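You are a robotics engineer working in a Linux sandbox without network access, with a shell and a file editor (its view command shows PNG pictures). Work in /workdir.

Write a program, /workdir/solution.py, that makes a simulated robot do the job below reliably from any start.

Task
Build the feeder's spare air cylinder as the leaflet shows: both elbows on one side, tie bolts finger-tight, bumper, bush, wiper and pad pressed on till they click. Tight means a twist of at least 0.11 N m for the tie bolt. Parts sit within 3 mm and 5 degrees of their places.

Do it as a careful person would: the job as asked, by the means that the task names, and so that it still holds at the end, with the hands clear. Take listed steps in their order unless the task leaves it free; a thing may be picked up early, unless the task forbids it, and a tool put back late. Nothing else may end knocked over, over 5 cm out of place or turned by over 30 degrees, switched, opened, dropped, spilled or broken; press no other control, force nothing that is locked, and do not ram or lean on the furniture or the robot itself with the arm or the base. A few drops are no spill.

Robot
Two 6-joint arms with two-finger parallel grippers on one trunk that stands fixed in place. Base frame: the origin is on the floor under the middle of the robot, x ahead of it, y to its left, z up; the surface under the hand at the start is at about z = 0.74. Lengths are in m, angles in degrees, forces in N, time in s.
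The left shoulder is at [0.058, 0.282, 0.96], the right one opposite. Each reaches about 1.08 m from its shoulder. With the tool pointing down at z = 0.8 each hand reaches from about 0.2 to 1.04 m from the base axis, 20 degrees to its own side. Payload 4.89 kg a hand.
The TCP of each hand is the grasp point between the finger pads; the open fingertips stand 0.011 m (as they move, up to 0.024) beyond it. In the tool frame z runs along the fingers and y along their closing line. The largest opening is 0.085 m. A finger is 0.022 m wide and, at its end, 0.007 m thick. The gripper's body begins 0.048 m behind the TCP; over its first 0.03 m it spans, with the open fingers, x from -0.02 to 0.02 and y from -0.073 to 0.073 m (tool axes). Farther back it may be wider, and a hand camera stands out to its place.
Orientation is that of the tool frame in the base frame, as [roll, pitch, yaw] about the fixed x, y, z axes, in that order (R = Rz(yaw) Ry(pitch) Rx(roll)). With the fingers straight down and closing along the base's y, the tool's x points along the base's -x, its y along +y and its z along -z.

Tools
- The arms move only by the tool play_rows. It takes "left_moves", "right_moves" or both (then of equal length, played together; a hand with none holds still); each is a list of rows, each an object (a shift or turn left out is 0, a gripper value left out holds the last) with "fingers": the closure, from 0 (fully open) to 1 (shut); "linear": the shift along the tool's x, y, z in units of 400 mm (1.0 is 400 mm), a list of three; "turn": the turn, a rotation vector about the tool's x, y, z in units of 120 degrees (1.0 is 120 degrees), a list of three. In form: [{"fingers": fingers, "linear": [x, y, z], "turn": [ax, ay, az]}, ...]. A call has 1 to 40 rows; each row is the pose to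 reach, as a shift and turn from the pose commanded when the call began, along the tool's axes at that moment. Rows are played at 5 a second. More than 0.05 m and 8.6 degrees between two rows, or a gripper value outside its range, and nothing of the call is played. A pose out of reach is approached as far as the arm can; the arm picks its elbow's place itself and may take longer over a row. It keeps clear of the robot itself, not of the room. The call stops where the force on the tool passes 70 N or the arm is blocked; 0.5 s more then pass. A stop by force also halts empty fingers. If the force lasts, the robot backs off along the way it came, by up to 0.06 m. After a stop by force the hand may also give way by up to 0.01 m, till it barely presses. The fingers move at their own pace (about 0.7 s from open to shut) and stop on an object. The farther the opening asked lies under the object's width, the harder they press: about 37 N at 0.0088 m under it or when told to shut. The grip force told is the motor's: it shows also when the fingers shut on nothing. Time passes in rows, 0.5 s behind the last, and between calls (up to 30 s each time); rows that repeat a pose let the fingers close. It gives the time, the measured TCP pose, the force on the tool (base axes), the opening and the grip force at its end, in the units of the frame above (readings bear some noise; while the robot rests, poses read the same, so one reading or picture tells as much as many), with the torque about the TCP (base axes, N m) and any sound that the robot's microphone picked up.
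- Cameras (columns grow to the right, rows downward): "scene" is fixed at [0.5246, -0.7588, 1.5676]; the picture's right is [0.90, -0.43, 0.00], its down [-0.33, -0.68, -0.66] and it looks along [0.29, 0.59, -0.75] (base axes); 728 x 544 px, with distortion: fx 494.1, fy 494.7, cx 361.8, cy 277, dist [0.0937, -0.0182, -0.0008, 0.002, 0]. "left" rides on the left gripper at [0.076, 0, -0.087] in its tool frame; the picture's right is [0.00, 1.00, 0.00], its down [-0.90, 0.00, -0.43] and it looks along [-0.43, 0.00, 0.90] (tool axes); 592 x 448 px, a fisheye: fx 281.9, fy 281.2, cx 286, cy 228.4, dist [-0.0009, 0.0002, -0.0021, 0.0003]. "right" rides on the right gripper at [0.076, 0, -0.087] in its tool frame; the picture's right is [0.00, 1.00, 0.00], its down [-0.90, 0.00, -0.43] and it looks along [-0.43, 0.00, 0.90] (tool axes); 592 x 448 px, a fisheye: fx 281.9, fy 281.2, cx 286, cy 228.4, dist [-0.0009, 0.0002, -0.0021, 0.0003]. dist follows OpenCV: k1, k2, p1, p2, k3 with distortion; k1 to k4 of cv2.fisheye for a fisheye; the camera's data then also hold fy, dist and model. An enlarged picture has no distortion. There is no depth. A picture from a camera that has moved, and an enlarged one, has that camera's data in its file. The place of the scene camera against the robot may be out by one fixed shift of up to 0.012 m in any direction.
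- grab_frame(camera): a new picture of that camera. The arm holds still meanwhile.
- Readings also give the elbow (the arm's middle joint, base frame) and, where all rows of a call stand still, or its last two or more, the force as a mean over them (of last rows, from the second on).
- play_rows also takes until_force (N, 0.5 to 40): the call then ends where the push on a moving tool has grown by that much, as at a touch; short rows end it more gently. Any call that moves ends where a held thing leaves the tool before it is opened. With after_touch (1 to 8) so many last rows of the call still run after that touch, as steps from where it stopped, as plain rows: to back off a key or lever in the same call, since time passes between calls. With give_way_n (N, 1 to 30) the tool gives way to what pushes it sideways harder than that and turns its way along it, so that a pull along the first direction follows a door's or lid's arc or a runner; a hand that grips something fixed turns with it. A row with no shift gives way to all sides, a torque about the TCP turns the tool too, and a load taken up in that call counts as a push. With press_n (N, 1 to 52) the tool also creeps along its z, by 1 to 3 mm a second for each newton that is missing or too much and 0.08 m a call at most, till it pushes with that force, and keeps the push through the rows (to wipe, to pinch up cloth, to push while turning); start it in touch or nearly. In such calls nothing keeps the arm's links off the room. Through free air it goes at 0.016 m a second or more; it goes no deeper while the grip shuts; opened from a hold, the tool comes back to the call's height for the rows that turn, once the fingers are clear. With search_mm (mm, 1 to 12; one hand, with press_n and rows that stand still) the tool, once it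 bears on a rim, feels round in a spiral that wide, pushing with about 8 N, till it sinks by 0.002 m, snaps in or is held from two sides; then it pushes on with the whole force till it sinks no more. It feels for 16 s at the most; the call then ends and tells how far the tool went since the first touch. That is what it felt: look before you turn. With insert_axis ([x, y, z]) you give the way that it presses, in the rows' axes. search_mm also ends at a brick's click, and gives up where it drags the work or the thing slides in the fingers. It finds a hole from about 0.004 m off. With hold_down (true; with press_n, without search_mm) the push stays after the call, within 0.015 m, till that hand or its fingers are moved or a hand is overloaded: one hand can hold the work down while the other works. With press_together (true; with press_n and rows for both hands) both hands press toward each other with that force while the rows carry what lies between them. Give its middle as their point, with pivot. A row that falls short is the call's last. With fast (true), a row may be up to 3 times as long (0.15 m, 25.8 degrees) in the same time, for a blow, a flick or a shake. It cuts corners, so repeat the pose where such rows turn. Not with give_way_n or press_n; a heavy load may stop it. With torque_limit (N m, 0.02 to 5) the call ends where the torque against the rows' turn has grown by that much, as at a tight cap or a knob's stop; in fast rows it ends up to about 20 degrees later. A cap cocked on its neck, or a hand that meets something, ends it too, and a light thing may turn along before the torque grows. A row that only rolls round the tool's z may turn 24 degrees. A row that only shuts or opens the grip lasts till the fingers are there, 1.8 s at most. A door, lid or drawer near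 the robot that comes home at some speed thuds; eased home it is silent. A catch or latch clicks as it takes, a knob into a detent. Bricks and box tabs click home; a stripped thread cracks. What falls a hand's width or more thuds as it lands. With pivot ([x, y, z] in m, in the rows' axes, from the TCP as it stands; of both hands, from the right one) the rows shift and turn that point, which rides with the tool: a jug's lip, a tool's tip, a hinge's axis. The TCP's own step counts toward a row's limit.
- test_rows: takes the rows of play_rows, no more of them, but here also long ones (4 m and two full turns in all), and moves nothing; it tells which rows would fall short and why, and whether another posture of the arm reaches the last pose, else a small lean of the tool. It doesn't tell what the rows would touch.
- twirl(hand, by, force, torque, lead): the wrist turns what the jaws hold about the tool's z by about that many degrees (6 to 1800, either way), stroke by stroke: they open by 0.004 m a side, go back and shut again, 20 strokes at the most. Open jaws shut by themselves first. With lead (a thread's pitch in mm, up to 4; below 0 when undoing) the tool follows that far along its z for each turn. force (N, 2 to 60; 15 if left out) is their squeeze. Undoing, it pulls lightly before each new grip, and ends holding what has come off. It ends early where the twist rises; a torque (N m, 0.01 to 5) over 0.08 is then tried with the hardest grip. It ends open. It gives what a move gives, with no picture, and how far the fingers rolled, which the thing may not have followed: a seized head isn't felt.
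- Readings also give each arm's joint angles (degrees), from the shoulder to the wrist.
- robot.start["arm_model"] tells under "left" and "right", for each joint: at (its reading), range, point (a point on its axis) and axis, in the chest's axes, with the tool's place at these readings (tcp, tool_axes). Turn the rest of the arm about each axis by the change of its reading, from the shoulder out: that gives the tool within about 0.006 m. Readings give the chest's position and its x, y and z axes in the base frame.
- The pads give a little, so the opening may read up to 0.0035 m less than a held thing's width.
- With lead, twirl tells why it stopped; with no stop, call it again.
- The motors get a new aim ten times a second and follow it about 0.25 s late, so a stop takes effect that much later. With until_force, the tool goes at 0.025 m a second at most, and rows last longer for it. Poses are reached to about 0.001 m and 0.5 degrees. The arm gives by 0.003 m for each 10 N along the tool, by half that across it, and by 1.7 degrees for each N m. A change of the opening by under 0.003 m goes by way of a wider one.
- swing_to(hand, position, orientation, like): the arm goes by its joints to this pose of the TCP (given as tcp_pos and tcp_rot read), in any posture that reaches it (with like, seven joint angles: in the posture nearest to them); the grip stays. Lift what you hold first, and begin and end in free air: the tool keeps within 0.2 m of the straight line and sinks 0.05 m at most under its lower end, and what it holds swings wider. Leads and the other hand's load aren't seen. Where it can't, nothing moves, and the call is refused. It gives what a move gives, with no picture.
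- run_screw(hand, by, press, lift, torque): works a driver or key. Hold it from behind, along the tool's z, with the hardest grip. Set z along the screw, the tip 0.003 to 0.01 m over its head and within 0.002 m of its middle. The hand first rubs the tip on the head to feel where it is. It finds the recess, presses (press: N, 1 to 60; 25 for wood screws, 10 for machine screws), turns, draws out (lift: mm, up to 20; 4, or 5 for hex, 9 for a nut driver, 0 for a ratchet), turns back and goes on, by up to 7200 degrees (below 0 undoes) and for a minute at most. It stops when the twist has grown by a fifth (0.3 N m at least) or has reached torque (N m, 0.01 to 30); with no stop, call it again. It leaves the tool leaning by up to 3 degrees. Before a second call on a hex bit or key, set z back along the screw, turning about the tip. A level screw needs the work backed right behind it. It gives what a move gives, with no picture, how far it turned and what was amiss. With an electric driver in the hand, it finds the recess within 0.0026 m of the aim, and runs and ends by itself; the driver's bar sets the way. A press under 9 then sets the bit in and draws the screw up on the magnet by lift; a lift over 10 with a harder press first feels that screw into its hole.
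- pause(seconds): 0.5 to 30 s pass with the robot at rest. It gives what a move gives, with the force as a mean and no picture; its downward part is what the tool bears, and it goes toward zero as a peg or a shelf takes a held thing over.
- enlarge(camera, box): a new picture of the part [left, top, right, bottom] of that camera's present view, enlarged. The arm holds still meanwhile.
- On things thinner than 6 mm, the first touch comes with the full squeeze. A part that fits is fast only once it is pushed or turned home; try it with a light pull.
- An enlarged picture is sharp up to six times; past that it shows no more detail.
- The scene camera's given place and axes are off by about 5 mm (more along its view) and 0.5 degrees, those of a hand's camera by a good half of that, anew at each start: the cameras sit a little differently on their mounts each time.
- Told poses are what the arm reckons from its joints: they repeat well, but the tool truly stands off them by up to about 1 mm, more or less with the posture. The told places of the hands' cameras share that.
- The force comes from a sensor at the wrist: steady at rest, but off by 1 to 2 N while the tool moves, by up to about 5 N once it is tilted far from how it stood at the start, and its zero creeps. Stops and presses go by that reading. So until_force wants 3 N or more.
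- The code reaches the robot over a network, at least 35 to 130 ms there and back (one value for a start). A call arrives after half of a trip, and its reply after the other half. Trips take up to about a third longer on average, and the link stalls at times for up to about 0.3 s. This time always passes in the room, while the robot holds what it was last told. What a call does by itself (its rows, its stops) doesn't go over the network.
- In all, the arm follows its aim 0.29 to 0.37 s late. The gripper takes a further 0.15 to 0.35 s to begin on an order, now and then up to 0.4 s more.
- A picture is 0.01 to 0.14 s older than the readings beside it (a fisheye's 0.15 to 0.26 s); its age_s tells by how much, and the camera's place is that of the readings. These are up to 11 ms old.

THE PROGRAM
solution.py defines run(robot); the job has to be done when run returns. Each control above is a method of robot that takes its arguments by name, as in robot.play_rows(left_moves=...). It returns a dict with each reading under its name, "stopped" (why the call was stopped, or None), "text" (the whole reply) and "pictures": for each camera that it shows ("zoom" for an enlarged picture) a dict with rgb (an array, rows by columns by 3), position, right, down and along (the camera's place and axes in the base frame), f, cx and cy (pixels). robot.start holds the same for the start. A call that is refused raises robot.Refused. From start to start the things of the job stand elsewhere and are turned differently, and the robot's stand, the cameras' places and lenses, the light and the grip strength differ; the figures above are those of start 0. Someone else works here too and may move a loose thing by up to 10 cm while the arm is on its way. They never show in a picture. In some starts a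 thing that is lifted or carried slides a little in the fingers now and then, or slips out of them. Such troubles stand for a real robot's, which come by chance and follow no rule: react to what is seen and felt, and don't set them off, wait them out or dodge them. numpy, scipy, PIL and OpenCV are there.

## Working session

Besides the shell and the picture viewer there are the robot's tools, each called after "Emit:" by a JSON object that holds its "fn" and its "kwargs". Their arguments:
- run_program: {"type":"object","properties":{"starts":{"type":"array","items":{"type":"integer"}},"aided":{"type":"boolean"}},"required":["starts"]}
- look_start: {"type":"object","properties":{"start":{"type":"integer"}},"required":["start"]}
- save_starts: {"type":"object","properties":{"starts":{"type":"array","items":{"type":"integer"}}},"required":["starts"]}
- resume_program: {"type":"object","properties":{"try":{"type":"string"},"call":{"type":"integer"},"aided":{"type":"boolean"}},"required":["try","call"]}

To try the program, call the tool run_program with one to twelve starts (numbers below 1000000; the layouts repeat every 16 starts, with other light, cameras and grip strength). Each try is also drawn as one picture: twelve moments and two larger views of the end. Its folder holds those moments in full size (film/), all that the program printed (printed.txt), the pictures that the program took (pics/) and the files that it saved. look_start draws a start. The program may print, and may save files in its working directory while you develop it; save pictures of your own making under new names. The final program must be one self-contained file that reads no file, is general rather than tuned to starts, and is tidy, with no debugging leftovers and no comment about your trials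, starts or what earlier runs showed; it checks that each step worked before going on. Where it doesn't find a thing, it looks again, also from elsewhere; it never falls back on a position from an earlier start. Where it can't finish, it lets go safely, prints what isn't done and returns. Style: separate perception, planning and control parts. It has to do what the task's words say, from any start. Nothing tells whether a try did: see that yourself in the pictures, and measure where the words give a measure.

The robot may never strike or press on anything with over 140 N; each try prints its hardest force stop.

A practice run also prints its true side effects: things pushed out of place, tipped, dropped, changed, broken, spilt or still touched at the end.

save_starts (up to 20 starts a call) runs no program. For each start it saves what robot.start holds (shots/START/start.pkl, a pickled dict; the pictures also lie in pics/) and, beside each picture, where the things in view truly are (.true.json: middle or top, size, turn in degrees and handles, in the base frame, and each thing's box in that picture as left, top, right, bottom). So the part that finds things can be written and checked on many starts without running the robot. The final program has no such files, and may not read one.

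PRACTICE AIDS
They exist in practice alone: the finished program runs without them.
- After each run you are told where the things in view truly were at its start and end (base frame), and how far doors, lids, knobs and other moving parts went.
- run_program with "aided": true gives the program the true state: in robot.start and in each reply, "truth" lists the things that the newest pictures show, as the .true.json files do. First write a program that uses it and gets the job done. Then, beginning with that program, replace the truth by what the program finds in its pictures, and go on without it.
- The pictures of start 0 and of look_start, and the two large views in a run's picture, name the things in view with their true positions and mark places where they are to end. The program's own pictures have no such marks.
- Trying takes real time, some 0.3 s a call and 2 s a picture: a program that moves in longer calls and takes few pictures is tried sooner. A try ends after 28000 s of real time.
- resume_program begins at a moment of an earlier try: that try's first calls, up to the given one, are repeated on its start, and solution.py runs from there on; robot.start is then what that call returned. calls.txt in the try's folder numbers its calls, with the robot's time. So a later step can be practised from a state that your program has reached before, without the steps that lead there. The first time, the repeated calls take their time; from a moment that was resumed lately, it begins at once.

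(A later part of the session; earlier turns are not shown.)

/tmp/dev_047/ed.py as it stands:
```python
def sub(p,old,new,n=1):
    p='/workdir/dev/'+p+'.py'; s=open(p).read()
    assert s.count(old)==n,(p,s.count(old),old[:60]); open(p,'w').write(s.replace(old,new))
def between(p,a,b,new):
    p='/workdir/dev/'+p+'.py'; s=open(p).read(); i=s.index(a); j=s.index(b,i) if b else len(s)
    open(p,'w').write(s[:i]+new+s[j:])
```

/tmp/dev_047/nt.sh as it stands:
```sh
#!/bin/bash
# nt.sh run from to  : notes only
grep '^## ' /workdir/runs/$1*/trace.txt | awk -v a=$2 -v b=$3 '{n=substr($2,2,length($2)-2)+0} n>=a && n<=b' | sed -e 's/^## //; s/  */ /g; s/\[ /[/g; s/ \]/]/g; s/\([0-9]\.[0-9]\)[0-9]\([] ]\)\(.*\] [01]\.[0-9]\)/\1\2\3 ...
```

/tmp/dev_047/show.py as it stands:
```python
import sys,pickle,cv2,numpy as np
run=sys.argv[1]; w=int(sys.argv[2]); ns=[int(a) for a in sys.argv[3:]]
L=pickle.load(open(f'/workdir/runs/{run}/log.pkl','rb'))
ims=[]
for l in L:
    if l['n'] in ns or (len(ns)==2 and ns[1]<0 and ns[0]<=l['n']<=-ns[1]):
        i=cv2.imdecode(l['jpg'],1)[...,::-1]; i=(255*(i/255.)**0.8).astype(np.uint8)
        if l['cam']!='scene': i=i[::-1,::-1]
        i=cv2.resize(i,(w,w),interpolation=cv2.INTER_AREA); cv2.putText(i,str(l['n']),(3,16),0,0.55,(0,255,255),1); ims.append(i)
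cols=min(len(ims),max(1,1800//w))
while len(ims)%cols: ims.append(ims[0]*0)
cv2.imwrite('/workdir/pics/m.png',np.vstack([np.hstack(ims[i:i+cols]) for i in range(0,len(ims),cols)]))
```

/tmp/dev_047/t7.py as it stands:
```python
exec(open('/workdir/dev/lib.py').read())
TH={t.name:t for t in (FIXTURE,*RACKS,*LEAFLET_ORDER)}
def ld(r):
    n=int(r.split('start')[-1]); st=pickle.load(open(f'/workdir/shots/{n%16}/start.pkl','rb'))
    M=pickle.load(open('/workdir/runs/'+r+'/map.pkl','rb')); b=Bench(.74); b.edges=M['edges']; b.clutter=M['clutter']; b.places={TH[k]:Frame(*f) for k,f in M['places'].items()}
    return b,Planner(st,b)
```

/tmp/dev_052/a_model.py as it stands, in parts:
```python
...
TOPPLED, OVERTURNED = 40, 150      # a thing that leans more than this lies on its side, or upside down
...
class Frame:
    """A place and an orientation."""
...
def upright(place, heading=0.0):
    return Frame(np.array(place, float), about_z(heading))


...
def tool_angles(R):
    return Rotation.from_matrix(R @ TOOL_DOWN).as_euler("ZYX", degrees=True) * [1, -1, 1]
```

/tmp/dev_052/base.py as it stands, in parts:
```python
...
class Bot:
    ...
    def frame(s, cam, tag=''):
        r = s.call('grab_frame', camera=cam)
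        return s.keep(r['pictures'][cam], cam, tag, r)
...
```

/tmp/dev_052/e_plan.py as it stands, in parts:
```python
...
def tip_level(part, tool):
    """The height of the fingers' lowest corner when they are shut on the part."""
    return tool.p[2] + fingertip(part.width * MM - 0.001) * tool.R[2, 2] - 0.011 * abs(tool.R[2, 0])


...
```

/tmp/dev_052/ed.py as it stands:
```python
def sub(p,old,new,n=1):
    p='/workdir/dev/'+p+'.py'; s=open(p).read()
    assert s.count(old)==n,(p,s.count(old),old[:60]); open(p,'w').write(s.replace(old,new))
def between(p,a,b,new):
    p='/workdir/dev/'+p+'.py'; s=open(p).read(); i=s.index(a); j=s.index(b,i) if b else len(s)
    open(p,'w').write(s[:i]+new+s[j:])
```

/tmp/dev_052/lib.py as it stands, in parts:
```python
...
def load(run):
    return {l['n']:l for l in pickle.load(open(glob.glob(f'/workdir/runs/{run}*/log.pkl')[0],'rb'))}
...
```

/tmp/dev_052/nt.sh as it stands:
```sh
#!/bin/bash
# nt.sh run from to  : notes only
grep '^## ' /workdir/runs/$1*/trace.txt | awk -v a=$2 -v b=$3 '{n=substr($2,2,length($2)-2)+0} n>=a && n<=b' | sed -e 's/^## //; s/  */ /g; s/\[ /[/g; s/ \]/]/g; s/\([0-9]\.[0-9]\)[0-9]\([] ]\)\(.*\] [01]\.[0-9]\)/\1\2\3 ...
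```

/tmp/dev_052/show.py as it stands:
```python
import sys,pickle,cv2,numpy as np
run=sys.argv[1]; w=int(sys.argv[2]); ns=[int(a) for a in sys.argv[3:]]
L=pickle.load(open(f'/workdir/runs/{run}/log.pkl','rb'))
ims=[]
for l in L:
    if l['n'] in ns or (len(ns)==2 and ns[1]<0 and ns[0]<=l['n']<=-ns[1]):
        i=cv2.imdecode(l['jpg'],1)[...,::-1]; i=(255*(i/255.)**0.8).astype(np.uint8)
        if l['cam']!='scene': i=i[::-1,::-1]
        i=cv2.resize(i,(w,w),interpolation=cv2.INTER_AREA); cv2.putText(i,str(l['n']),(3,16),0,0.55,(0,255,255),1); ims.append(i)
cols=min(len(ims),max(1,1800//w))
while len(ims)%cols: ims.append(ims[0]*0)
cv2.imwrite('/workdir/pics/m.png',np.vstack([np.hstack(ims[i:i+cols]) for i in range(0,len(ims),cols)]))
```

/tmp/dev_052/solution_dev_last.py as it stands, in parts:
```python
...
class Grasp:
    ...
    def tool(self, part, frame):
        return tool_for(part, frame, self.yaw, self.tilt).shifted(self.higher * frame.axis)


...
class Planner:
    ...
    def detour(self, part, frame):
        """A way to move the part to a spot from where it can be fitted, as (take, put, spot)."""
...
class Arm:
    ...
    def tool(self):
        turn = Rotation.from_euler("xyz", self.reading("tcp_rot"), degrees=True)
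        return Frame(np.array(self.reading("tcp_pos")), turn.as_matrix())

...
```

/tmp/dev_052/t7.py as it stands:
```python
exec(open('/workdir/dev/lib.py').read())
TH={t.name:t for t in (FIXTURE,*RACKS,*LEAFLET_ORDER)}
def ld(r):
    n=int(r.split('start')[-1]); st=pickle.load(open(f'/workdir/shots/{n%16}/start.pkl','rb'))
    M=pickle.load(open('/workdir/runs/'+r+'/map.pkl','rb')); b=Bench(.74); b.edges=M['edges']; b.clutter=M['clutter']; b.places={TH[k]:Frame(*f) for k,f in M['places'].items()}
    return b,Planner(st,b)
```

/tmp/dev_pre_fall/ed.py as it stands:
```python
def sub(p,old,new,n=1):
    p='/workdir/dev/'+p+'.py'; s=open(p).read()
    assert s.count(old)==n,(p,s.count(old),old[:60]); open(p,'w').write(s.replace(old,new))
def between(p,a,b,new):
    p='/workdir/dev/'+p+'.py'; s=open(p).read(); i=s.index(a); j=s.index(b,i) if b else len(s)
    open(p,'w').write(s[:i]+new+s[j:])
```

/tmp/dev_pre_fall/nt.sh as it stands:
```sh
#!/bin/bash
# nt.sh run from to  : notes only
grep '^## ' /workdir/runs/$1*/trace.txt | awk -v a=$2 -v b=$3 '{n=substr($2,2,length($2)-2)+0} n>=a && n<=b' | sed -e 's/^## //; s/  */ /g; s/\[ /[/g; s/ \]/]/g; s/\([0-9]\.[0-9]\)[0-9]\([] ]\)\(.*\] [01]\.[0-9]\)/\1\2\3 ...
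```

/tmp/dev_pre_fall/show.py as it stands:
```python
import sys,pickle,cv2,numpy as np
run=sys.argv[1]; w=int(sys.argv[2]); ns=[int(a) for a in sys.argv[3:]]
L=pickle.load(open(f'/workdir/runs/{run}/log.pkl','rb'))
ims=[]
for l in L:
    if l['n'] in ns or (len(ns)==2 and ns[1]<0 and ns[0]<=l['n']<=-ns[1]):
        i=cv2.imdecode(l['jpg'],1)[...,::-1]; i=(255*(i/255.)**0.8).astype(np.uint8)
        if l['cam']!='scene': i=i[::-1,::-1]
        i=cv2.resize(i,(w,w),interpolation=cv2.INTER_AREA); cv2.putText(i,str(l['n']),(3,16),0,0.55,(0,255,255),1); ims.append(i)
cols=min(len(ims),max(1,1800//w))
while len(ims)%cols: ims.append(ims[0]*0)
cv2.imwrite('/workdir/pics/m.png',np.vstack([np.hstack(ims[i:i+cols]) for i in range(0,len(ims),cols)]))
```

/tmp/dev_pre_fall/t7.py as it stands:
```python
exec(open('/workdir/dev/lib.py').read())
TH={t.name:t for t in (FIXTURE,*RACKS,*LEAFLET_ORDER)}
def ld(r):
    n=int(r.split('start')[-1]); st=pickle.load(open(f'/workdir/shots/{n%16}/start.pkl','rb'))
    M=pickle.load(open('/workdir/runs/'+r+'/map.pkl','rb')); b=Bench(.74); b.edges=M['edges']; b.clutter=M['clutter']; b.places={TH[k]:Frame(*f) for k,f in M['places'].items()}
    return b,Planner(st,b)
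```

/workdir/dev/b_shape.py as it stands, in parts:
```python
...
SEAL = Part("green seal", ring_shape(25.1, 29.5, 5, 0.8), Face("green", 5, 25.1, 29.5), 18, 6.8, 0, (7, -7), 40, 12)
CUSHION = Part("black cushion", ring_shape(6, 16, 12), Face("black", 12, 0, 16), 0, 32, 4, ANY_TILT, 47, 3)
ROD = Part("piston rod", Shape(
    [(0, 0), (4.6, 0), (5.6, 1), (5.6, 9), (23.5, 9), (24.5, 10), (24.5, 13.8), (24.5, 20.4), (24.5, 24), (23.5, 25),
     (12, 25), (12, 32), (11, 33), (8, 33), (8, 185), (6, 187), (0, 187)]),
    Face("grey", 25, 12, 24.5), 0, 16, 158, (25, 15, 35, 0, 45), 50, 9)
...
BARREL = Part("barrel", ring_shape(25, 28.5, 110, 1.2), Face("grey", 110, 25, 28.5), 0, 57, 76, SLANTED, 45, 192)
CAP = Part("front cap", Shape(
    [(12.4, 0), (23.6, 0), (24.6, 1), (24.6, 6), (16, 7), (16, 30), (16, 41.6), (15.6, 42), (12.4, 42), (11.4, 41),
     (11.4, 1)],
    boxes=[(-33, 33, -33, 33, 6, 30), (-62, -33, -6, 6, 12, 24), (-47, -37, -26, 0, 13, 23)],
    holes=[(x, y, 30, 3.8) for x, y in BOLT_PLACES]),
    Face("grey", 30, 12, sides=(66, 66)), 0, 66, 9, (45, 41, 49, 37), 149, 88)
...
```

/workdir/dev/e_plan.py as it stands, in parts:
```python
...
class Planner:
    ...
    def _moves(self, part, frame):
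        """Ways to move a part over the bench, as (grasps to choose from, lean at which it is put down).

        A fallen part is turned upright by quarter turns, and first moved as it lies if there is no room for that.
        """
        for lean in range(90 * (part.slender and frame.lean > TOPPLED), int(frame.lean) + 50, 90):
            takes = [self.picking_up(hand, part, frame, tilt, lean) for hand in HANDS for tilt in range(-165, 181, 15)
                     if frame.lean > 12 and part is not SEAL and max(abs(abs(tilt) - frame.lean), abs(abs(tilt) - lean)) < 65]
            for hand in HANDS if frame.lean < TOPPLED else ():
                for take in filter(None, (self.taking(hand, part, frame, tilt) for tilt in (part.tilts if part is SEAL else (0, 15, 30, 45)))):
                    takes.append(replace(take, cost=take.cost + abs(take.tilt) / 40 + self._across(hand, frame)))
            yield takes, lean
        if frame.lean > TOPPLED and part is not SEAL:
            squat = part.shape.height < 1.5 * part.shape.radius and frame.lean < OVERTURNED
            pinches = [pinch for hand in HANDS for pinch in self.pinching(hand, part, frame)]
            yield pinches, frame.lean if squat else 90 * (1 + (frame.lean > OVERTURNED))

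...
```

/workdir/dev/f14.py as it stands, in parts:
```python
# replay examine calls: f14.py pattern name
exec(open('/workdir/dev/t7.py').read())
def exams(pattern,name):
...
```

Emit:
{"fn": "run_program", "kwargs": {"starts": [16,17,18,19,22,23,24,26,28], "aided": true}}

```text
start 16: the program ran to its end; ended at 1134 s after 484 calls; force stops 0; side effects: none; picture: runs/053_start16/film.png
truly, at the start (base frame, m): green seal middle [0.752, 0.35, 0.76], turned -84.0 degrees; black cushion middle [0.728, -0.164, 0.746], turned -51.0 degrees; piston rod middle [0.866, 0.105, 0.833], turned -145.0 degrees; brown sensing ring middle [0.76, 0.27, 0.762], turned -84.0 degrees; white stop tube middle [0.706, 0.064, 0.751], turned -139.0 degrees; barrel middle [0.92, -0.18, 0.795], turned 167.0 degrees; front cap middle [0.76, -0.509, 0.761], turned 7.0 degrees; orange bumper middle [0.767, 0.201, 0.762], turned -84.0 degrees; flanged bush middle [0.953, -0.372, 0.754], turned -175.0 degrees; blue wiper middle [0.773, 0.141, 0.762], turned -84.0 degrees; red pusher pad middle [0.573, -0.178, 0.751], turned -144.0 degrees; tie bolt middle [0.797, -0.264, 0.831], turned -109.0 degrees; tie bolt middle [0.782, -0.306, 0.831], turned -109.0 degrees; tie bolt middle [0.767, -0.349, 0.831], turned -109.0 degrees; tie bolt middle [0.753, -0.391, 0.831], turned -109.0 degrees; bolt holder middle [0.774, -0.325, 0.765], turned -109.0 degrees
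truly, at the end (base frame, m): green seal middle [0.775, -0.041, 0.782], turned -68.0 degrees; piston rod middle [0.775, -0.04, 0.883], turned -161.0 degrees; brown sensing ring middle [0.761, 0.271, 0.762], turned -85.0 degrees; white stop tube middle [0.706, 0.064, 0.751], turned -139.0 degrees; barrel middle [0.776, -0.04, 0.84], turned 174.0 degrees; front cap middle [0.762, -0.039, 0.91], turned -90.0 degrees; orange bumper middle [0.768, 0.201, 0.762], turned -85.0 degrees; flanged bush middle [0.953, -0.372, 0.754], turned -175.0 degrees; blue wiper middle [0.773, 0.141, 0.762], turned -85.0 degrees; red pusher pad middle [0.573, -0.178, 0.751], turned -144.0 degrees; tie bolt middle [0.798, -0.262, 0.831], turned -109.0 degrees; tie bolt middle [0.783, -0.304, 0.831], turned -109.0 degrees; tie bolt middle [0.768, -0.347, 0.831], turned -109.0 degrees; tie bolt middle [0.751, -0.385, 0.831], turned -111.0 degrees
[184] Trying again: the barrel is not where it was.
[240] Trying again: the front cap was dropped by the harness.
[374] Trying again: the front cap was dropped by the harness.
[483] Not done: the brown sensing ring is not fitted; the orange bumper is not fitted; the white stop tube is not fitted; the tie bolt 1 is not fitted; the tie bolt 2 is not fitted; the tie bolt 3 is not fitted; the tie bolt 4 is not fitted; the flanged bush is not fitted; the blue wiper is not fitted; the red pusher pad is not fitted.
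[484] calls 484 real 1474 cpu 357

start 17: the program ran to its end; ended at 677 s after 310 calls; force stops 0; side effects: none; picture: runs/053_start17/film.png
truly, at the start (base frame, m): green seal middle [0.695, 0.458, 0.76], turned -80.0 degrees; black cushion middle [0.892, 0.488, 0.746], turned -174.0 degrees; piston rod middle [0.653, 0.151, 0.833], turned 67.0 degrees; brown sensing ring middle [0.709, 0.379, 0.762], turned -80.0 degrees; white stop tube middle [0.958, 0.118, 0.751], turned -98.0 degrees; barrel middle [0.693, -0.223, 0.795], turned -179.0 degrees; front cap middle [0.588, -0.187, 0.761], turned 56.0 degrees; orange bumper middle [0.721, 0.31, 0.762], turned -80.0 degrees; flanged bush middle [0.752, -0.408, 0.754], turned 45.0 degrees; blue wiper middle [0.731, 0.251, 0.762], turned -80.0 degrees; red pusher pad middle [0.957, -0.294, 0.751], turned 166.0 degrees; tie bolt middle [0.79, -0.109, 0.831], turned -68.0 degrees; tie bolt middle [0.806, -0.151, 0.831], turned -68.0 degrees; tie bolt middle [0.823, -0.193, 0.831], turned -68.0 degrees; tie bolt middle [0.839, -0.234, 0.831], turned -68.0 degrees; peg board middle [0.712, 0.36, 0.751], turned -80.0 degrees
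truly, at the end (base frame, m): green seal middle [0.775, 0.06, 0.782], turned -161.0 degrees; piston rod middle [0.775, 0.06, 0.883], turned 67.0 degrees; brown sensing ring middle [0.709, 0.38, 0.762], turned -80.0 degrees; white stop tube middle [0.958, 0.118, 0.751], turned -98.0 degrees; barrel middle [0.776, 0.06, 0.84], turned -165.0 degrees; front cap middle [0.76, 0.059, 0.91], turned -90.0 degrees; orange bumper middle [0.721, 0.311, 0.762], turned -80.0 degrees; flanged bush middle [0.752, -0.408, 0.754], turned 45.0 degrees; blue wiper middle [0.731, 0.252, 0.762], turned -80.0 degrees; red pusher pad middle [0.957, -0.294, 0.751], turned 166.0 degrees; tie bolt middle [0.793, -0.108, 0.831], turned -69.0 degrees; tie bolt middle [0.809, -0.15, 0.831], turned -69.0 degrees; tie bolt middle [0.825, -0.192, 0.831], turned -69.0 degrees; tie bolt middle [0.84, -0.234, 0.831], turned -69.0 degrees
[95] Trying again: the black cushion is not where it was.
[197] Trying again: the front cap was dropped by the harness.
[249] Trying again: the front cap was dropped by the harness.
[309] Not done: the brown sensing ring is not fitted; the orange bumper is not fitted; the white stop tube is not fitted; the tie bolt 1 is not fitted; the tie bolt 2 is not fitted; the tie bolt 3 is not fitted; the tie bolt 4 is not fitted; the flanged bush is not fitted; the blue wiper is not fitted; the red pusher pad is not fitted.
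[310] calls 310 real 884 cpu 176

start 18: the program ran to its end; ended at 631 s after 300 calls; force stops 0; side effects: none; picture: runs/053_start18/film.png
truly, at the start (base frame, m): green seal middle [0.665, 0.404, 0.76], turned -89.0 degrees; black cushion middle [0.86, 0.206, 0.746], turned -37.0 degrees; piston rod middle [0.76, 0.196, 0.833], turned 129.0 degrees; brown sensing ring middle [0.666, 0.324, 0.762], turned -89.0 degrees; white stop tube middle [0.578, 0.252, 0.751], turned -138.0 degrees; barrel middle [0.838, 0.094, 0.795], turned -168.0 degrees; front cap middle [0.581, -0.133, 0.761], turned -80.0 degrees; orange bumper middle [0.667, 0.254, 0.762], turned -89.0 degrees; flanged bush middle [0.656, -0.321, 0.754], turned -159.0 degrees; blue wiper middle [0.668, 0.194, 0.762], turned -89.0 degrees; red pusher pad middle [0.53, -0.01, 0.751], turned 37.0 degrees; tie bolt middle [0.794, -0.094, 0.831], turned -70.0 degrees; tie bolt middle [0.809, -0.137, 0.831], turned -70.0 degrees; tie bolt middle [0.825, -0.179, 0.831], turned -70.0 degrees; tie bolt middle [0.841, -0.221, 0.831], turned -70.0 degrees; peg board middle [0.666, 0.304, 0.751], turned -89.0 degrees
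truly, at the end (base frame, m): green seal middle [0.675, 0.06, 0.782], turned 8.0 degrees; piston rod middle [0.676, 0.06, 0.883], turned 114.0 degrees; brown sensing ring middle [0.667, 0.324, 0.762], turned -90.0 degrees; white stop tube middle [0.578, 0.252, 0.751], turned -138.0 degrees; barrel middle [0.675, 0.06, 0.84], turned 134.0 degrees; front cap middle [0.661, 0.06, 0.91], turned -90.0 degrees; orange bumper middle [0.667, 0.255, 0.762], turned -90.0 degrees; flanged bush middle [0.656, -0.321, 0.754], turned -159.0 degrees; blue wiper middle [0.668, 0.196, 0.762], turned -96.0 degrees; red pusher pad middle [0.53, -0.01, 0.751], turned 37.0 degrees; tie bolt middle [0.794, -0.094, 0.831], turned -70.0 degrees; tie bolt middle [0.809, -0.137, 0.831], turned -70.0 degrees; tie bolt middle [0.825, -0.179, 0.831], turned -70.0 degrees; tie bolt middle [0.841, -0.221, 0.831], turned -70.0 degrees
[148] Trying again: the barrel was dropped by the harness.
[238] Trying again: the front cap was dropped by the harness.
[299] Not done: the brown sensing ring is not fitted; the orange bumper is not fitted; the white stop tube is not fitted; the tie bolt 1 is not fitted; the tie bolt 2 is not fitted; the tie bolt 3 is not fitted; the tie bolt 4 is not fitted; the flanged bush is not fitted; the blue wiper is not fitted; the red pusher pad is not fitted.
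[300] calls 300 real 710 cpu 131

start 19: the program ran to its end; ended at 615 s after 283 calls; force stops 0; side effects: none; picture: runs/053_start19/film.png
truly, at the start (base frame, m): green seal middle [0.717, 0.354, 0.76], turned -90.0 degrees; black cushion middle [0.716, 0.08, 0.746], turned -79.0 degrees; piston rod middle [0.866, -0.033, 0.833], turned -67.0 degrees; brown sensing ring middle [0.716, 0.274, 0.762], turned -90.0 degrees; white stop tube middle [0.921, 0.081, 0.751], turned -46.0 degrees; barrel middle [0.595, -0.003, 0.795], turned -41.0 degrees; front cap middle [0.584, -0.223, 0.761], turned 145.0 degrees; orange bumper middle [0.716, 0.204, 0.762], turned -90.0 degrees; flanged bush middle [0.62, -0.121, 0.754], turned -98.0 degrees; blue wiper middle [0.715, 0.144, 0.762], turned -90.0 degrees; red pusher pad middle [0.635, -0.414, 0.751], turned 110.0 degrees; tie bolt middle [0.866, -0.168, 0.831], turned -75.0 degrees; tie bolt middle [0.878, -0.211, 0.831], turned -75.0 degrees; tie bolt middle [0.889, -0.255, 0.831], turned -75.0 degrees; tie bolt middle [0.901, -0.298, 0.831], turned -75.0 degrees; peg board middle [0.716, 0.254, 0.751], turned -90.0 degrees
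truly, at the end (base frame, m): green seal middle [0.725, -0.04, 0.782], turned -77.0 degrees; piston rod middle [0.725, -0.04, 0.883], turned -67.0 degrees; brown sensing ring middle [0.716, 0.273, 0.762], turned -90.0 degrees; white stop tube middle [0.921, 0.081, 0.751], turned -46.0 degrees; barrel middle [0.726, -0.04, 0.84], turned -56.0 degrees; front cap middle [0.711, -0.04, 0.91], turned -90.0 degrees; orange bumper middle [0.716, 0.203, 0.762], turned -90.0 degrees; flanged bush middle [0.617, -0.12, 0.754], turned -100.0 degrees; blue wiper middle [0.715, 0.143, 0.762], turned -91.0 degrees; red pusher pad middle [0.625, -0.436, 0.751], turned 109.0 degrees; tie bolt middle [0.866, -0.168, 0.831], turned -75.0 degrees; tie bolt middle [0.878, -0.211, 0.831], turned -75.0 degrees; tie bolt middle [0.889, -0.255, 0.831], turned -75.0 degrees; tie bolt middle [0.901, -0.298, 0.831], turned -75.0 degrees
[170] Trying again: the front cap was dropped by the harness.
[222] Trying again: the front cap was dropped by the harness.
[282] Not done: the brown sensing ring is not fitted; the orange bumper is not fitted; the white stop tube is not fitted; the tie bolt 1 is not fitted; the tie bolt 2 is not fitted; the tie bolt 3 is not fitted; the tie bolt 4 is not fitted; the flanged bush is not fitted; the blue wiper is not fitted; the red pusher pad is not fitted.
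[283] calls 283 real 840 cpu 157

start 22: the program ran to its end; ended at 935 s after 371 calls; force stops 0; side effects: none; picture: runs/053_start22/film.png
truly, at the start (base frame, m): green seal middle [0.559, 0.214, 0.76], turned -113.0 degrees; black cushion middle [0.756, -0.041, 0.746], turned -68.0 degrees; piston rod middle [0.887, 0.29, 0.833], turned 62.0 degrees; brown sensing ring middle [0.528, 0.141, 0.762], turned -113.0 degrees; white stop tube middle [0.804, 0.387, 0.751], turned -26.0 degrees; barrel middle [0.79, 0.089, 0.795], turned -12.0 degrees; front cap middle [0.595, -0.221, 0.761], turned -117.0 degrees; orange bumper middle [0.5, 0.076, 0.762], turned -113.0 degrees; flanged bush middle [0.674, -0.476, 0.754], turned 62.0 degrees; blue wiper middle [0.476, 0.021, 0.762], turned -113.0 degrees; red pusher pad middle [0.628, -0.387, 0.751], turned 101.0 degrees; tie bolt middle [0.839, -0.061, 0.831], turned -87.0 degrees; tie bolt middle [0.841, -0.106, 0.831], turned -87.0 degrees; tie bolt middle [0.844, -0.151, 0.831], turned -87.0 degrees; tie bolt middle [0.846, -0.196, 0.831], turned -87.0 degrees; piston stand middle [0.775, 0.21, 0.748], turned -90.0 degrees
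truly, at the end (base frame, m): green seal middle [0.675, -0.04, 0.782], turned 17.0 degrees; piston rod middle [0.676, -0.04, 0.883], turned 32.0 degrees; brown sensing ring middle [0.528, 0.139, 0.762], turned -114.0 degrees; white stop tube middle [0.804, 0.387, 0.751], turned -26.0 degrees; barrel middle [0.675, -0.04, 0.84], turned -13.0 degrees; front cap middle [0.662, -0.04, 0.91], turned -90.0 degrees; orange bumper middle [0.5, 0.075, 0.762], turned -114.0 degrees; flanged bush middle [0.674, -0.476, 0.754], turned 62.0 degrees; blue wiper middle [0.476, 0.02, 0.762], turned -114.0 degrees; red pusher pad middle [0.628, -0.387, 0.751], turned 101.0 degrees; tie bolt middle [0.839, -0.061, 0.831], turned -87.0 degrees; tie bolt middle [0.841, -0.106, 0.831], turned -87.0 degrees; tie bolt middle [0.844, -0.151, 0.831], turned -87.0 degrees; tie bolt middle [0.846, -0.196, 0.831], turned -87.0 degrees; peg board middle [0.52, 0.121, 0.751], turned -114.0 degrees
[141] Trying again: the barrel is not where it was.
[193] seat turned by 25
[211] Trying again: the front cap is not on the assembly.
[370] Not done: the brown sensing ring is not fitted; the orange bumper is not fitted; the white stop tube is not fitted; the tie bolt 1 is not fitted; the tie bolt 2 is not fitted; the tie bolt 3 is not fitted; the tie bolt 4 is not fitted; the flanged bush is not fitted; the blue wiper is not fitted; the red pusher pad is not fitted.
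[371] calls 371 real 1330 cpu 351

start 23: the program ran to its end; ended at 1018 s after 392 calls; force stops 0; side effects: none; picture: runs/053_start23/film.png
truly, at the start (base frame, m): green seal middle [0.723, 0.275, 0.76], turned -94.0 degrees; black cushion middle [0.708, -0.131, 0.746], turned -85.0 degrees; piston rod middle [0.997, -0.078, 0.833], turned -32.0 degrees; brown sensing ring middle [0.718, 0.195, 0.762], turned -94.0 degrees; white stop tube middle [0.954, 0.09, 0.751], turned -104.0 degrees; barrel middle [0.859, -0.446, 0.795], turned 176.0 degrees; front cap middle [0.813, -0.325, 0.761], turned -103.0 degrees; orange bumper middle [0.713, 0.126, 0.762], turned -94.0 degrees; flanged bush middle [0.996, -0.201, 0.754], turned -95.0 degrees; blue wiper middle [0.709, 0.066, 0.762], turned -94.0 degrees; red pusher pad middle [0.751, -0.227, 0.751], turned -62.0 degrees; tie bolt middle [0.936, -0.179, 0.831], turned -96.0 degrees; tie bolt middle [0.931, -0.224, 0.831], turned -96.0 degrees; tie bolt middle [0.927, -0.269, 0.831], turned -96.0 degrees; tie bolt middle [0.922, -0.314, 0.831], turned -96.0 degrees; peg board middle [0.717, 0.175, 0.751], turned -94.0 degrees
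truly, at the end (base frame, m): green seal middle [0.825, -0.04, 0.782], turned 178.0 degrees; piston rod middle [0.825, -0.041, 0.883], turned -32.0 degrees; brown sensing ring middle [0.717, 0.196, 0.762], turned -94.0 degrees; white stop tube middle [0.954, 0.09, 0.751], turned -104.0 degrees; barrel middle [0.825, -0.04, 0.84], turned -153.0 degrees; front cap middle [0.811, -0.04, 0.91], turned -90.0 degrees; orange bumper middle [0.713, 0.126, 0.762], turned -94.0 degrees; flanged bush middle [0.996, -0.201, 0.754], turned -95.0 degrees; blue wiper middle [0.709, 0.066, 0.762], turned -94.0 degrees; red pusher pad middle [0.751, -0.227, 0.751], turned -62.0 degrees; tie bolt middle [0.936, -0.179, 0.831], turned -96.0 degrees; tie bolt middle [0.931, -0.224, 0.831], turned -96.0 degrees; tie bolt middle [0.927, -0.269, 0.831], turned -96.0 degrees; tie bolt middle [0.922, -0.314, 0.831], turned -96.0 degrees
[96] Trying again: the black cushion is not where it was.
[193] seat turned by -40
[211] Trying again: the front cap is not on the assembly.
[391] Not done: the brown sensing ring is not fitted; the orange bumper is not fitted; the white stop tube is not fitted; the tie bolt 1 is not fitted; the tie bolt 2 is not fitted; the tie bolt 3 is not fitted; the tie bolt 4 is not fitted; the flanged bush is not fitted; the blue wiper is not fitted; the red pusher pad is not fitted.
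[392] calls 392 real 1428 cpu 414

start 24: the program ran to its end; ended at 639 s after 284 calls; force stops 0; side effects: none; picture: runs/053_start24/film.png
truly, at the start (base frame, m): green seal middle [0.66, 0.383, 0.76], turned -116.0 degrees; black cushion middle [0.778, -0.077, 0.746], turned 18.0 degrees; piston rod middle [0.79, 0.098, 0.833], turned -86.0 degrees; brown sensing ring middle [0.624, 0.312, 0.762], turned -116.0 degrees; white stop tube middle [0.862, 0.055, 0.751], turned 1.0 degrees; barrel middle [0.735, -0.412, 0.795], turned -39.0 degrees; front cap middle [0.451, -0.339, 0.761], turned 155.0 degrees; orange bumper middle [0.593, 0.249, 0.762], turned -116.0 degrees; flanged bush middle [0.631, -0.184, 0.754], turned -138.0 degrees; blue wiper middle [0.567, 0.195, 0.762], turned -116.0 degrees; red pusher pad middle [0.454, -0.12, 0.751], turned 116.0 degrees; tie bolt middle [0.827, -0.16, 0.831], turned -84.0 degrees; tie bolt middle [0.832, -0.204, 0.831], turned -84.0 degrees; tie bolt middle [0.837, -0.249, 0.831], turned -84.0 degrees; tie bolt middle [0.841, -0.294, 0.831], turned -84.0 degrees; peg board middle [0.616, 0.294, 0.751], turned -116.0 degrees
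truly, at the end (base frame, m): green seal middle [0.675, 0.01, 0.782], turned -10.0 degrees; piston rod middle [0.675, 0.01, 0.883], turned -101.0 degrees; brown sensing ring middle [0.625, 0.312, 0.762], turned -117.0 degrees; white stop tube middle [0.862, 0.055, 0.751], turned 1.0 degrees; barrel middle [0.675, 0.01, 0.84], turned -119.0 degrees; front cap middle [0.662, 0.01, 0.91], turned -90.0 degrees; orange bumper middle [0.594, 0.249, 0.762], turned -117.0 degrees; flanged bush middle [0.631, -0.184, 0.754], turned -138.0 degrees; blue wiper middle [0.567, 0.195, 0.762], turned -117.0 degrees; red pusher pad middle [0.454, -0.12, 0.751], turned 116.0 degrees; tie bolt middle [0.827, -0.16, 0.831], turned -84.0 degrees; tie bolt middle [0.832, -0.204, 0.831], turned -84.0 degrees; tie bolt middle [0.837, -0.249, 0.831], turned -84.0 degrees; tie bolt middle [0.841, -0.294, 0.831], turned -84.0 degrees; peg board middle [0.616, 0.294, 0.751], turned -117.0 degrees
[152] Trying again: the barrel was dropped by the harness.
[225] Trying again: the front cap was dropped by the harness.
[283] Not done: the brown sensing ring is not fitted; the orange bumper is not fitted; the white stop tube is not fitted; the tie bolt 1 is not fitted; the tie bolt 2 is not fitted; the tie bolt 3 is not fitted; the tie bolt 4 is not fitted; the flanged bush is not fitted; the blue wiper is not fitted; the red pusher pad is not fitted.
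[284] calls 284 real 755 cpu 143

start 26: the program ran to its end; ended at 900 s after 369 calls; force stops 0; side effects: none; picture: runs/053_start26/film.png
truly, at the start (base frame, m): green seal middle [0.587, 0.269, 0.76], turned -83.0 degrees; black cushion middle [0.62, -0.121, 0.746], turned -127.0 degrees; piston rod middle [0.672, 0.429, 0.833], turned -103.0 degrees; brown sensing ring middle [0.597, 0.189, 0.762], turned -83.0 degrees; white stop tube middle [0.854, 0.02, 0.751], turned 25.0 degrees; barrel middle [0.751, -0.274, 0.795], turned 109.0 degrees; front cap middle [0.52, -0.369, 0.761], turned -12.0 degrees; orange bumper middle [0.606, 0.12, 0.762], turned -83.0 degrees; flanged bush middle [0.987, -0.206, 0.754], turned 6.0 degrees; blue wiper middle [0.613, 0.06, 0.762], turned -83.0 degrees; red pusher pad middle [0.877, -0.302, 0.751], turned -102.0 degrees; tie bolt middle [0.842, -0.069, 0.831], turned -117.0 degrees; tie bolt middle [0.822, -0.11, 0.831], turned -117.0 degrees; tie bolt middle [0.802, -0.15, 0.831], turned -117.0 degrees; tie bolt middle [0.782, -0.19, 0.831], turned -117.0 degrees; peg board middle [0.6, 0.169, 0.751], turned -83.0 degrees
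truly, at the end (base frame, m): green seal middle [0.725, -0.04, 0.782], turned -72.0 degrees; piston rod middle [0.725, -0.041, 0.883], turned -163.0 degrees; brown sensing ring middle [0.598, 0.19, 0.762], turned -83.0 degrees; white stop tube middle [0.854, 0.02, 0.751], turned 25.0 degrees; barrel middle [0.726, -0.04, 0.84], turned 124.0 degrees; front cap middle [0.975, -0.358, 0.761], turned 179.0 degrees; orange bumper middle [0.606, 0.12, 0.762], turned -83.0 degrees; flanged bush middle [0.987, -0.206, 0.754], turned 6.0 degrees; blue wiper middle [0.613, 0.06, 0.762], turned -83.0 degrees; red pusher pad middle [0.896, -0.282, 0.751], turned 103.0 degrees; tie bolt middle [0.843, -0.069, 0.831], turned -117.0 degrees; tie bolt middle [0.822, -0.109, 0.831], turned -117.0 degrees; tie bolt middle [0.802, -0.15, 0.831], turned -117.0 degrees; tie bolt middle [0.784, -0.187, 0.831], turned -117.0 degrees; peg board middle [0.6, 0.17, 0.751], turned -83.0 degrees
[174] Trying again: the front cap was dropped by the harness.
[215] Trying again: there is no room to take the front cap.
[253] Trying again: there is no room to take the front cap.
[291] Trying again: there is no room to take the front cap.
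[329] Trying again: there is no room to take the front cap.
[367] Trying again: there is no room to take the front cap.
[367] Stopped: the front cap could not be fitted.
[368] Not done: the brown sensing ring is not fitted; the orange bumper is not fitted; the white stop tube is not fitted; the front cap is not fitted; the tie bolt 1 is not fitted; the tie bolt 2 is not fitted; the tie bolt 3 is not fitted; the tie bolt 4 is not fitted; the flanged bush is not fitted; the blue wiper is not fitted; the red pusher pad is not fitted.
[369] calls 369 real 1297 cpu 364

start 28: the program ran to its end; ended at 473 s after 235 calls; force stops 0; side effects: none; picture: runs/053_start28/film.png
truly, at the start (base frame, m): green seal middle [0.703, 0.335, 0.76], turned -112.0 degrees; black cushion middle [0.886, -0.071, 0.746], turned 105.0 degrees; piston rod middle [0.945, 0.064, 0.833], turned -7.0 degrees; brown sensing ring middle [0.673, 0.261, 0.762], turned -112.0 degrees; white stop tube middle [0.809, 0.313, 0.751], turned 29.0 degrees; barrel middle [0.72, -0.171, 0.795], turned -73.0 degrees; front cap middle [0.748, -0.3, 0.761], turned 5.0 degrees; orange bumper middle [0.647, 0.196, 0.762], turned -112.0 degrees; flanged bush middle [0.675, -0.444, 0.754], turned -126.0 degrees; blue wiper middle [0.625, 0.14, 0.762], turned -112.0 degrees; red pusher pad middle [0.823, -0.46, 0.751], turned 102.0 degrees; tie bolt middle [0.908, -0.217, 0.831], turned -83.0 degrees; tie bolt middle [0.914, -0.262, 0.831], turned -83.0 degrees; tie bolt middle [0.919, -0.306, 0.831], turned -83.0 degrees; tie bolt middle [0.925, -0.351, 0.831], turned -83.0 degrees; peg board middle [0.666, 0.243, 0.751], turned -112.0 degrees
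truly, at the end (base frame, m): green seal middle [0.775, -0.04, 0.782], turned 161.0 degrees; piston rod middle [0.775, -0.04, 0.883], turned -18.0 degrees; brown sensing ring middle [0.673, 0.261, 0.762], turned -112.0 degrees; white stop tube middle [0.809, 0.313, 0.751], turned 29.0 degrees; barrel middle [0.775, -0.039, 0.84], turned -74.0 degrees; front cap middle [0.761, -0.04, 0.91], turned -89.0 degrees; orange bumper middle [0.647, 0.196, 0.762], turned -112.0 degrees; flanged bush middle [0.675, -0.444, 0.754], turned -126.0 degrees; blue wiper middle [0.625, 0.14, 0.762], turned -112.0 degrees; red pusher pad middle [0.823, -0.46, 0.751], turned 102.0 degrees; tie bolt middle [0.908, -0.217, 0.831], turned -83.0 degrees; tie bolt middle [0.914, -0.262, 0.831], turned -83.0 degrees; tie bolt middle [0.919, -0.306, 0.831], turned -83.0 degrees; tie bolt middle [0.925, -0.351, 0.831], turned -83.0 degrees
[172] seat turned by 8
[173] Trying again: the front cap left the fingers.
[234] Not done: the brown sensing ring is not fitted; the orange bumper is not fitted; the white stop tube is not fitted; the tie bolt 1 is not fitted; the tie bolt 2 is not fitted; the tie bolt 3 is not fitted; the tie bolt 4 is not fitted; the flanged bush is not fitted; the blue wiper is not fitted; the red pusher pad is not fitted.
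[235] calls 235 real 557 cpu 91
```

```bash
cd /workdir; export OMP_NUM_THREADS=1; grep -h "EXAMINE\|DETOUR\|placed.*0.84\]" runs/053_start{16,18,24,26,28}/trace.txt | cut -c1-200; cat > /tmp/e.py <<'EOF'
exec(open('dev/ed.py').read())
sub('e_plan','''        if frame.lean > TOPPLED and part is not SEAL:
''','''        if part is CAP or (frame.lean > TOPPLED and part is not SEAL):
''')
sub('e_plan','frame.lean if squat else 90 * (1 + (frame.lean > OVERTURNED))','frame.lean if squat else 90 * ((frame.lean > TOPPLED) + (frame.lean > OVERTURNED))')
EOF
python3 /tmp/e.py; cat > dev/f21.py <<'EOF'
exec(open('/workdir/dev/t7.py').read())
b,P=ld('053_start26')
M=pickle.load(open('/workdir/runs/053_start26/map3.pkl','rb')); b.clutter=M['clutter']; b.places={TH[k]:Frame(*f) for k,f in M['places'].items()}; b.fitted={SEAL,CUSHION,ROD,BARREL}
for x,y,h in [(0.975,-0.372,-91),(0.975,-0.372,180),(0.975,-0.372,80),(1.0,-0.45,130)]:
    f=upright([x,y,.74],h); b.places[CAP]=f; t=time.time()
    d=P.detour(CAP,f); print(d and (type(d[0]).__name__,d[0].hand,round(d[0].cost,1),d[0].opening,tool_angles(d[0].tool(CAP,f).R),tip_level(replace(CAP,width=32),d[0].tool(CAP,f)),d[1].p,d[1].heading,d[1].lean),round(time.time()-t))
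EOF
python3 dev/f21.py
```

```text
## [226]  placed d=[-0.04 -0.03 -0.1 ] r=[ 0.18  0.13 -0.  ] 0.94 clicks 0 ([0.776, -0.04, 0.84], 0.785, 0)
## [280] EXAMINE front cap [0.703, -0.45, 0.761] mid=[0.705, -0.447, 0.761] lean=180 head=-69 ([0.7, -0.434, 0.761], 180)
## [280] DETOUR front cap mid=[0.705, -0.447, 0.761] lean=180 head=-69 -> ('r', 0, 0, np.float64(1.5), 'mid=[0.602, -0.318, 0.761] lean=180 head=-135')
## [314] EXAMINE front cap [0.602, -0.318, 0.761] mid=[0.602, -0.317, 0.761] lean=180 head=-135 ([0.612, -0.308, 0.761], 180)
## [314] DETOUR front cap mid=[0.602, -0.317, 0.761] lean=180 head=-135 -> ('r', 0, 135, np.float64(0.1), 'mid=[0.602, -0.318, 0.773] lean=90 head=45')
## [348] EXAMINE front cap [0.602, -0.318, 0.773] mid=[0.603, -0.318, 0.773] lean=90 head=64 ([0.603, -0.318, 0.787], 90)
## [348] DETOUR front cap mid=[0.603, -0.318, 0.773] lean=90 head=64 -> ('r', 180, -60, np.float64(0.5), 'mid=[0.602, -0.318, 0.761] lean=0 head=45')
## [414] EXAMINE front cap [0.445, -0.424, 0.761] mid=[0.448, -0.422, 0.76] lean=180 head=-53 ([0.439, -0.411, 0.761], 180)
## [414] DETOUR front cap mid=[0.448, -0.422, 0.76] lean=180 head=-53 -> ('r', 180, -150, np.float64(0.0), 'mid=[0.602, -0.32, 0.773] lean=90 head=-117')
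## [448] EXAMINE front cap [0.602, -0.32, 0.773] mid=[0.602, -0.319, 0.772] lean=90 head=139 ([0.602, -0.32, 0.787], 90)
## [448] DETOUR front cap mid=[0.602, -0.319, 0.772] lean=90 head=139 -> ('r', 180, -60, np.float64(0.1), 'mid=[0.602, -0.32, 0.761] lean=0 head=45')
## [188] EXAMINE barrel [0.596, 0.15, 0.768] mid=[0.606, 0.15, 0.773] lean=95 head=8 ([0.605, 0.15, 0.773], 95)
## [188] DETOUR barrel mid=[0.606, 0.15, 0.773] lean=95 head=8 -> ('l', 180, -60, np.float64(0.0), 'mid=[0.478, 0.35, 0.795] lean=0 head=-165')
## [223]  placed d=[-0.1  -0.35 -0.16] r=[ 0.04 -0.08 -0.  ] 0.95 clicks 0 ([0.675, 0.06, 0.84], 0.785, 0)
## [279] EXAMINE front cap [0.597, -0.131, 0.761] mid=[0.597, -0.13, 0.761] lean=0 head=9 ([0.582, -0.133, 0.761], 0)
## [193] EXAMINE barrel [0.552, -0.398, 0.795] mid=[0.552, -0.397, 0.794] lean=0 head=-155 ([0.553, -0.397, 0.795], 180)
## [211]  placed d=[-0.03 -0.18 -0.37] r=[ 0.07  0.06 -0.  ] 0.97 clicks 0 ([0.675, 0.01, 0.84], 0.785, 180)
## [265] EXAMINE front cap [0.435, -0.361, 0.761] mid=[0.436, -0.361, 0.76] lean=0 head=-125 ([0.445, -0.349, 0.761], 0)
## [160]  placed d=[ 0.13 -0.38  0.27] r=[ 0.08  0.01 -0.  ] 0.93 clicks 0 ([0.726, -0.04, 0.84], 0.785, 0)
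## [215] EXAMINE front cap [0.974, -0.374, 0.761] mid=[0.975, -0.372, 0.761] lean=0 head=-91 ([0.975, -0.358, 0.761], 0)
## [215] DETOUR front cap mid=[0.975, -0.372, 0.761] lean=0 head=-91 -> None
## [253] EXAMINE front cap [0.974, -0.374, 0.761] mid=[0.975, -0.372, 0.761] lean=0 head=-91 ([0.975, -0.358, 0.761], 0)
## [253] DETOUR front cap mid=[0.975, -0.372, 0.761] lean=0 head=-91 -> None
## [291] EXAMINE front cap [0.974, -0.374, 0.761] mid=[0.975, -0.372, 0.761] lean=0 head=-91 ([0.975, -0.358, 0.761], 0)
## [291] DETOUR front cap mid=[0.975, -0.372, 0.761] lean=0 head=-91 -> None
## [329] EXAMINE front cap [0.974, -0.373, 0.761] mid=[0.975, -0.372, 0.761] lean=0 head=-91 ([0.975, -0.358, 0.761], 0)
## [329] DETOUR front cap mid=[0.975, -0.372, 0.761] lean=0 head=-91 -> None
## [367] EXAMINE front cap [0.975, -0.373, 0.761] mid=[0.975, -0.372, 0.761] lean=0 head=-91 ([0.975, -0.358, 0.761], 0)
## [367] DETOUR front cap mid=[0.975, -0.372, 0.761] lean=0 head=-91 -> None
## [161]  placed d=[-0.06 -0.32 -0.45] r=[-0.08  0.32  0.  ] 0.93 clicks 0 ([0.775, -0.039, 0.84], 0.785, 0)
## [214] EXAMINE front cap [0.762, -0.177, 0.761] mid=[0.763, -0.176, 0.761] lean=0 head=57 ([0.755, -0.187, 0.761], 0)
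('Pinch', 'right', np.float64(4.5), np.float64(0.03912138970627537), array([-0., 60.,  0.]), np.float64(0.7778381189644835), array([ 0.614, -0.264,  0.74 ]), -45.142836754752686, 0.00011459665254114654) 1
('Pinch', 'right', np.float64(4.5), np.float64(0.03914721453806357), array([ 0., 60.,  0.]), np.float64(0.7778370236837638), array([ 0.614, -0.264,  0.74 ]), -45.142836754752686, 0.00011459665254114654) 1
('Pinch', 'right', np.float64(4.5), np.float64(0.03914721453806357), array([ 0., 60.,  0.]), np.float64(0.7778370236837638), array([ 0.614, -0.264,  0.74 ]), 44.857163245247314, 0.00011459665254114654) 1
None 0
```

```bash
cd /workdir; dev/nt.sh 053_start24 130 212 120; rm -f pics/m.png; python3 dev/show.py 053_start24 560 $(grep "seen barrel\| placed\| hand \[" runs/053_start24/trace.txt | sed 's/## \[\([0-9]*\)\].*/\1/' | awk '$1>135 && $1<215') 181 190
```

```text
[132] peck [0. 0.] d=[1.72 -0.97 0.43] r=[-0.18 -0.42 0.08] [-1.2, -2.3, 7.7] 0
[137] placed d=[0.0 -0.16 -0.69] r=[0.29 0.45 0.] 0.79 clicks 0 ([0.675, 0.009, 0.883], 0.79, 0)
[145] seen barrel r [-15. 45. 0.] d=[0.0 1.5 -0.26] r=[0. -0. -0.01] 1.0 ([0.735, -0.412, 0.795], 0.74, 0)
[152] DROP barrel [0.73 -0.41 1.12]
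[152] PRINT Trying again: the barrel was dropped by the harness.
[175] survey missing [] changed [('barrel', [0.552, -0.398, 0.74])]
[193] EXAMINE barrel [0.552, -0.398, 0.795] mid=[0.552, -0.397, 0.794] lean=0 head=-155 ([0.553, -0.397, 0.795], 180)
[197] seen barrel r [-20. 45. -0.] d=[0.3 -0.8 0.51] r=[-0. 0. -0.] 1.0 ([0.553, -0.397, 0.795], 0.74, 180)
[204] hand [15. 45. 0.] d=[0.1 -0.25 -0.2] r=[0.08 0.09 -0.] 0.93 0.78
[207] peck [0. 0.] d=[0.52 -0.34 -0.01] r=[0.22 0.23 0.15] [-0.2, -1.0, 1.8] 0
[211] placed d=[-0.0 -0.18 -0.37] r=[0.07 0.06 -0.] 0.97 clicks 0 ([0.675, 0.01, 0.84], 0.785, 180)
```

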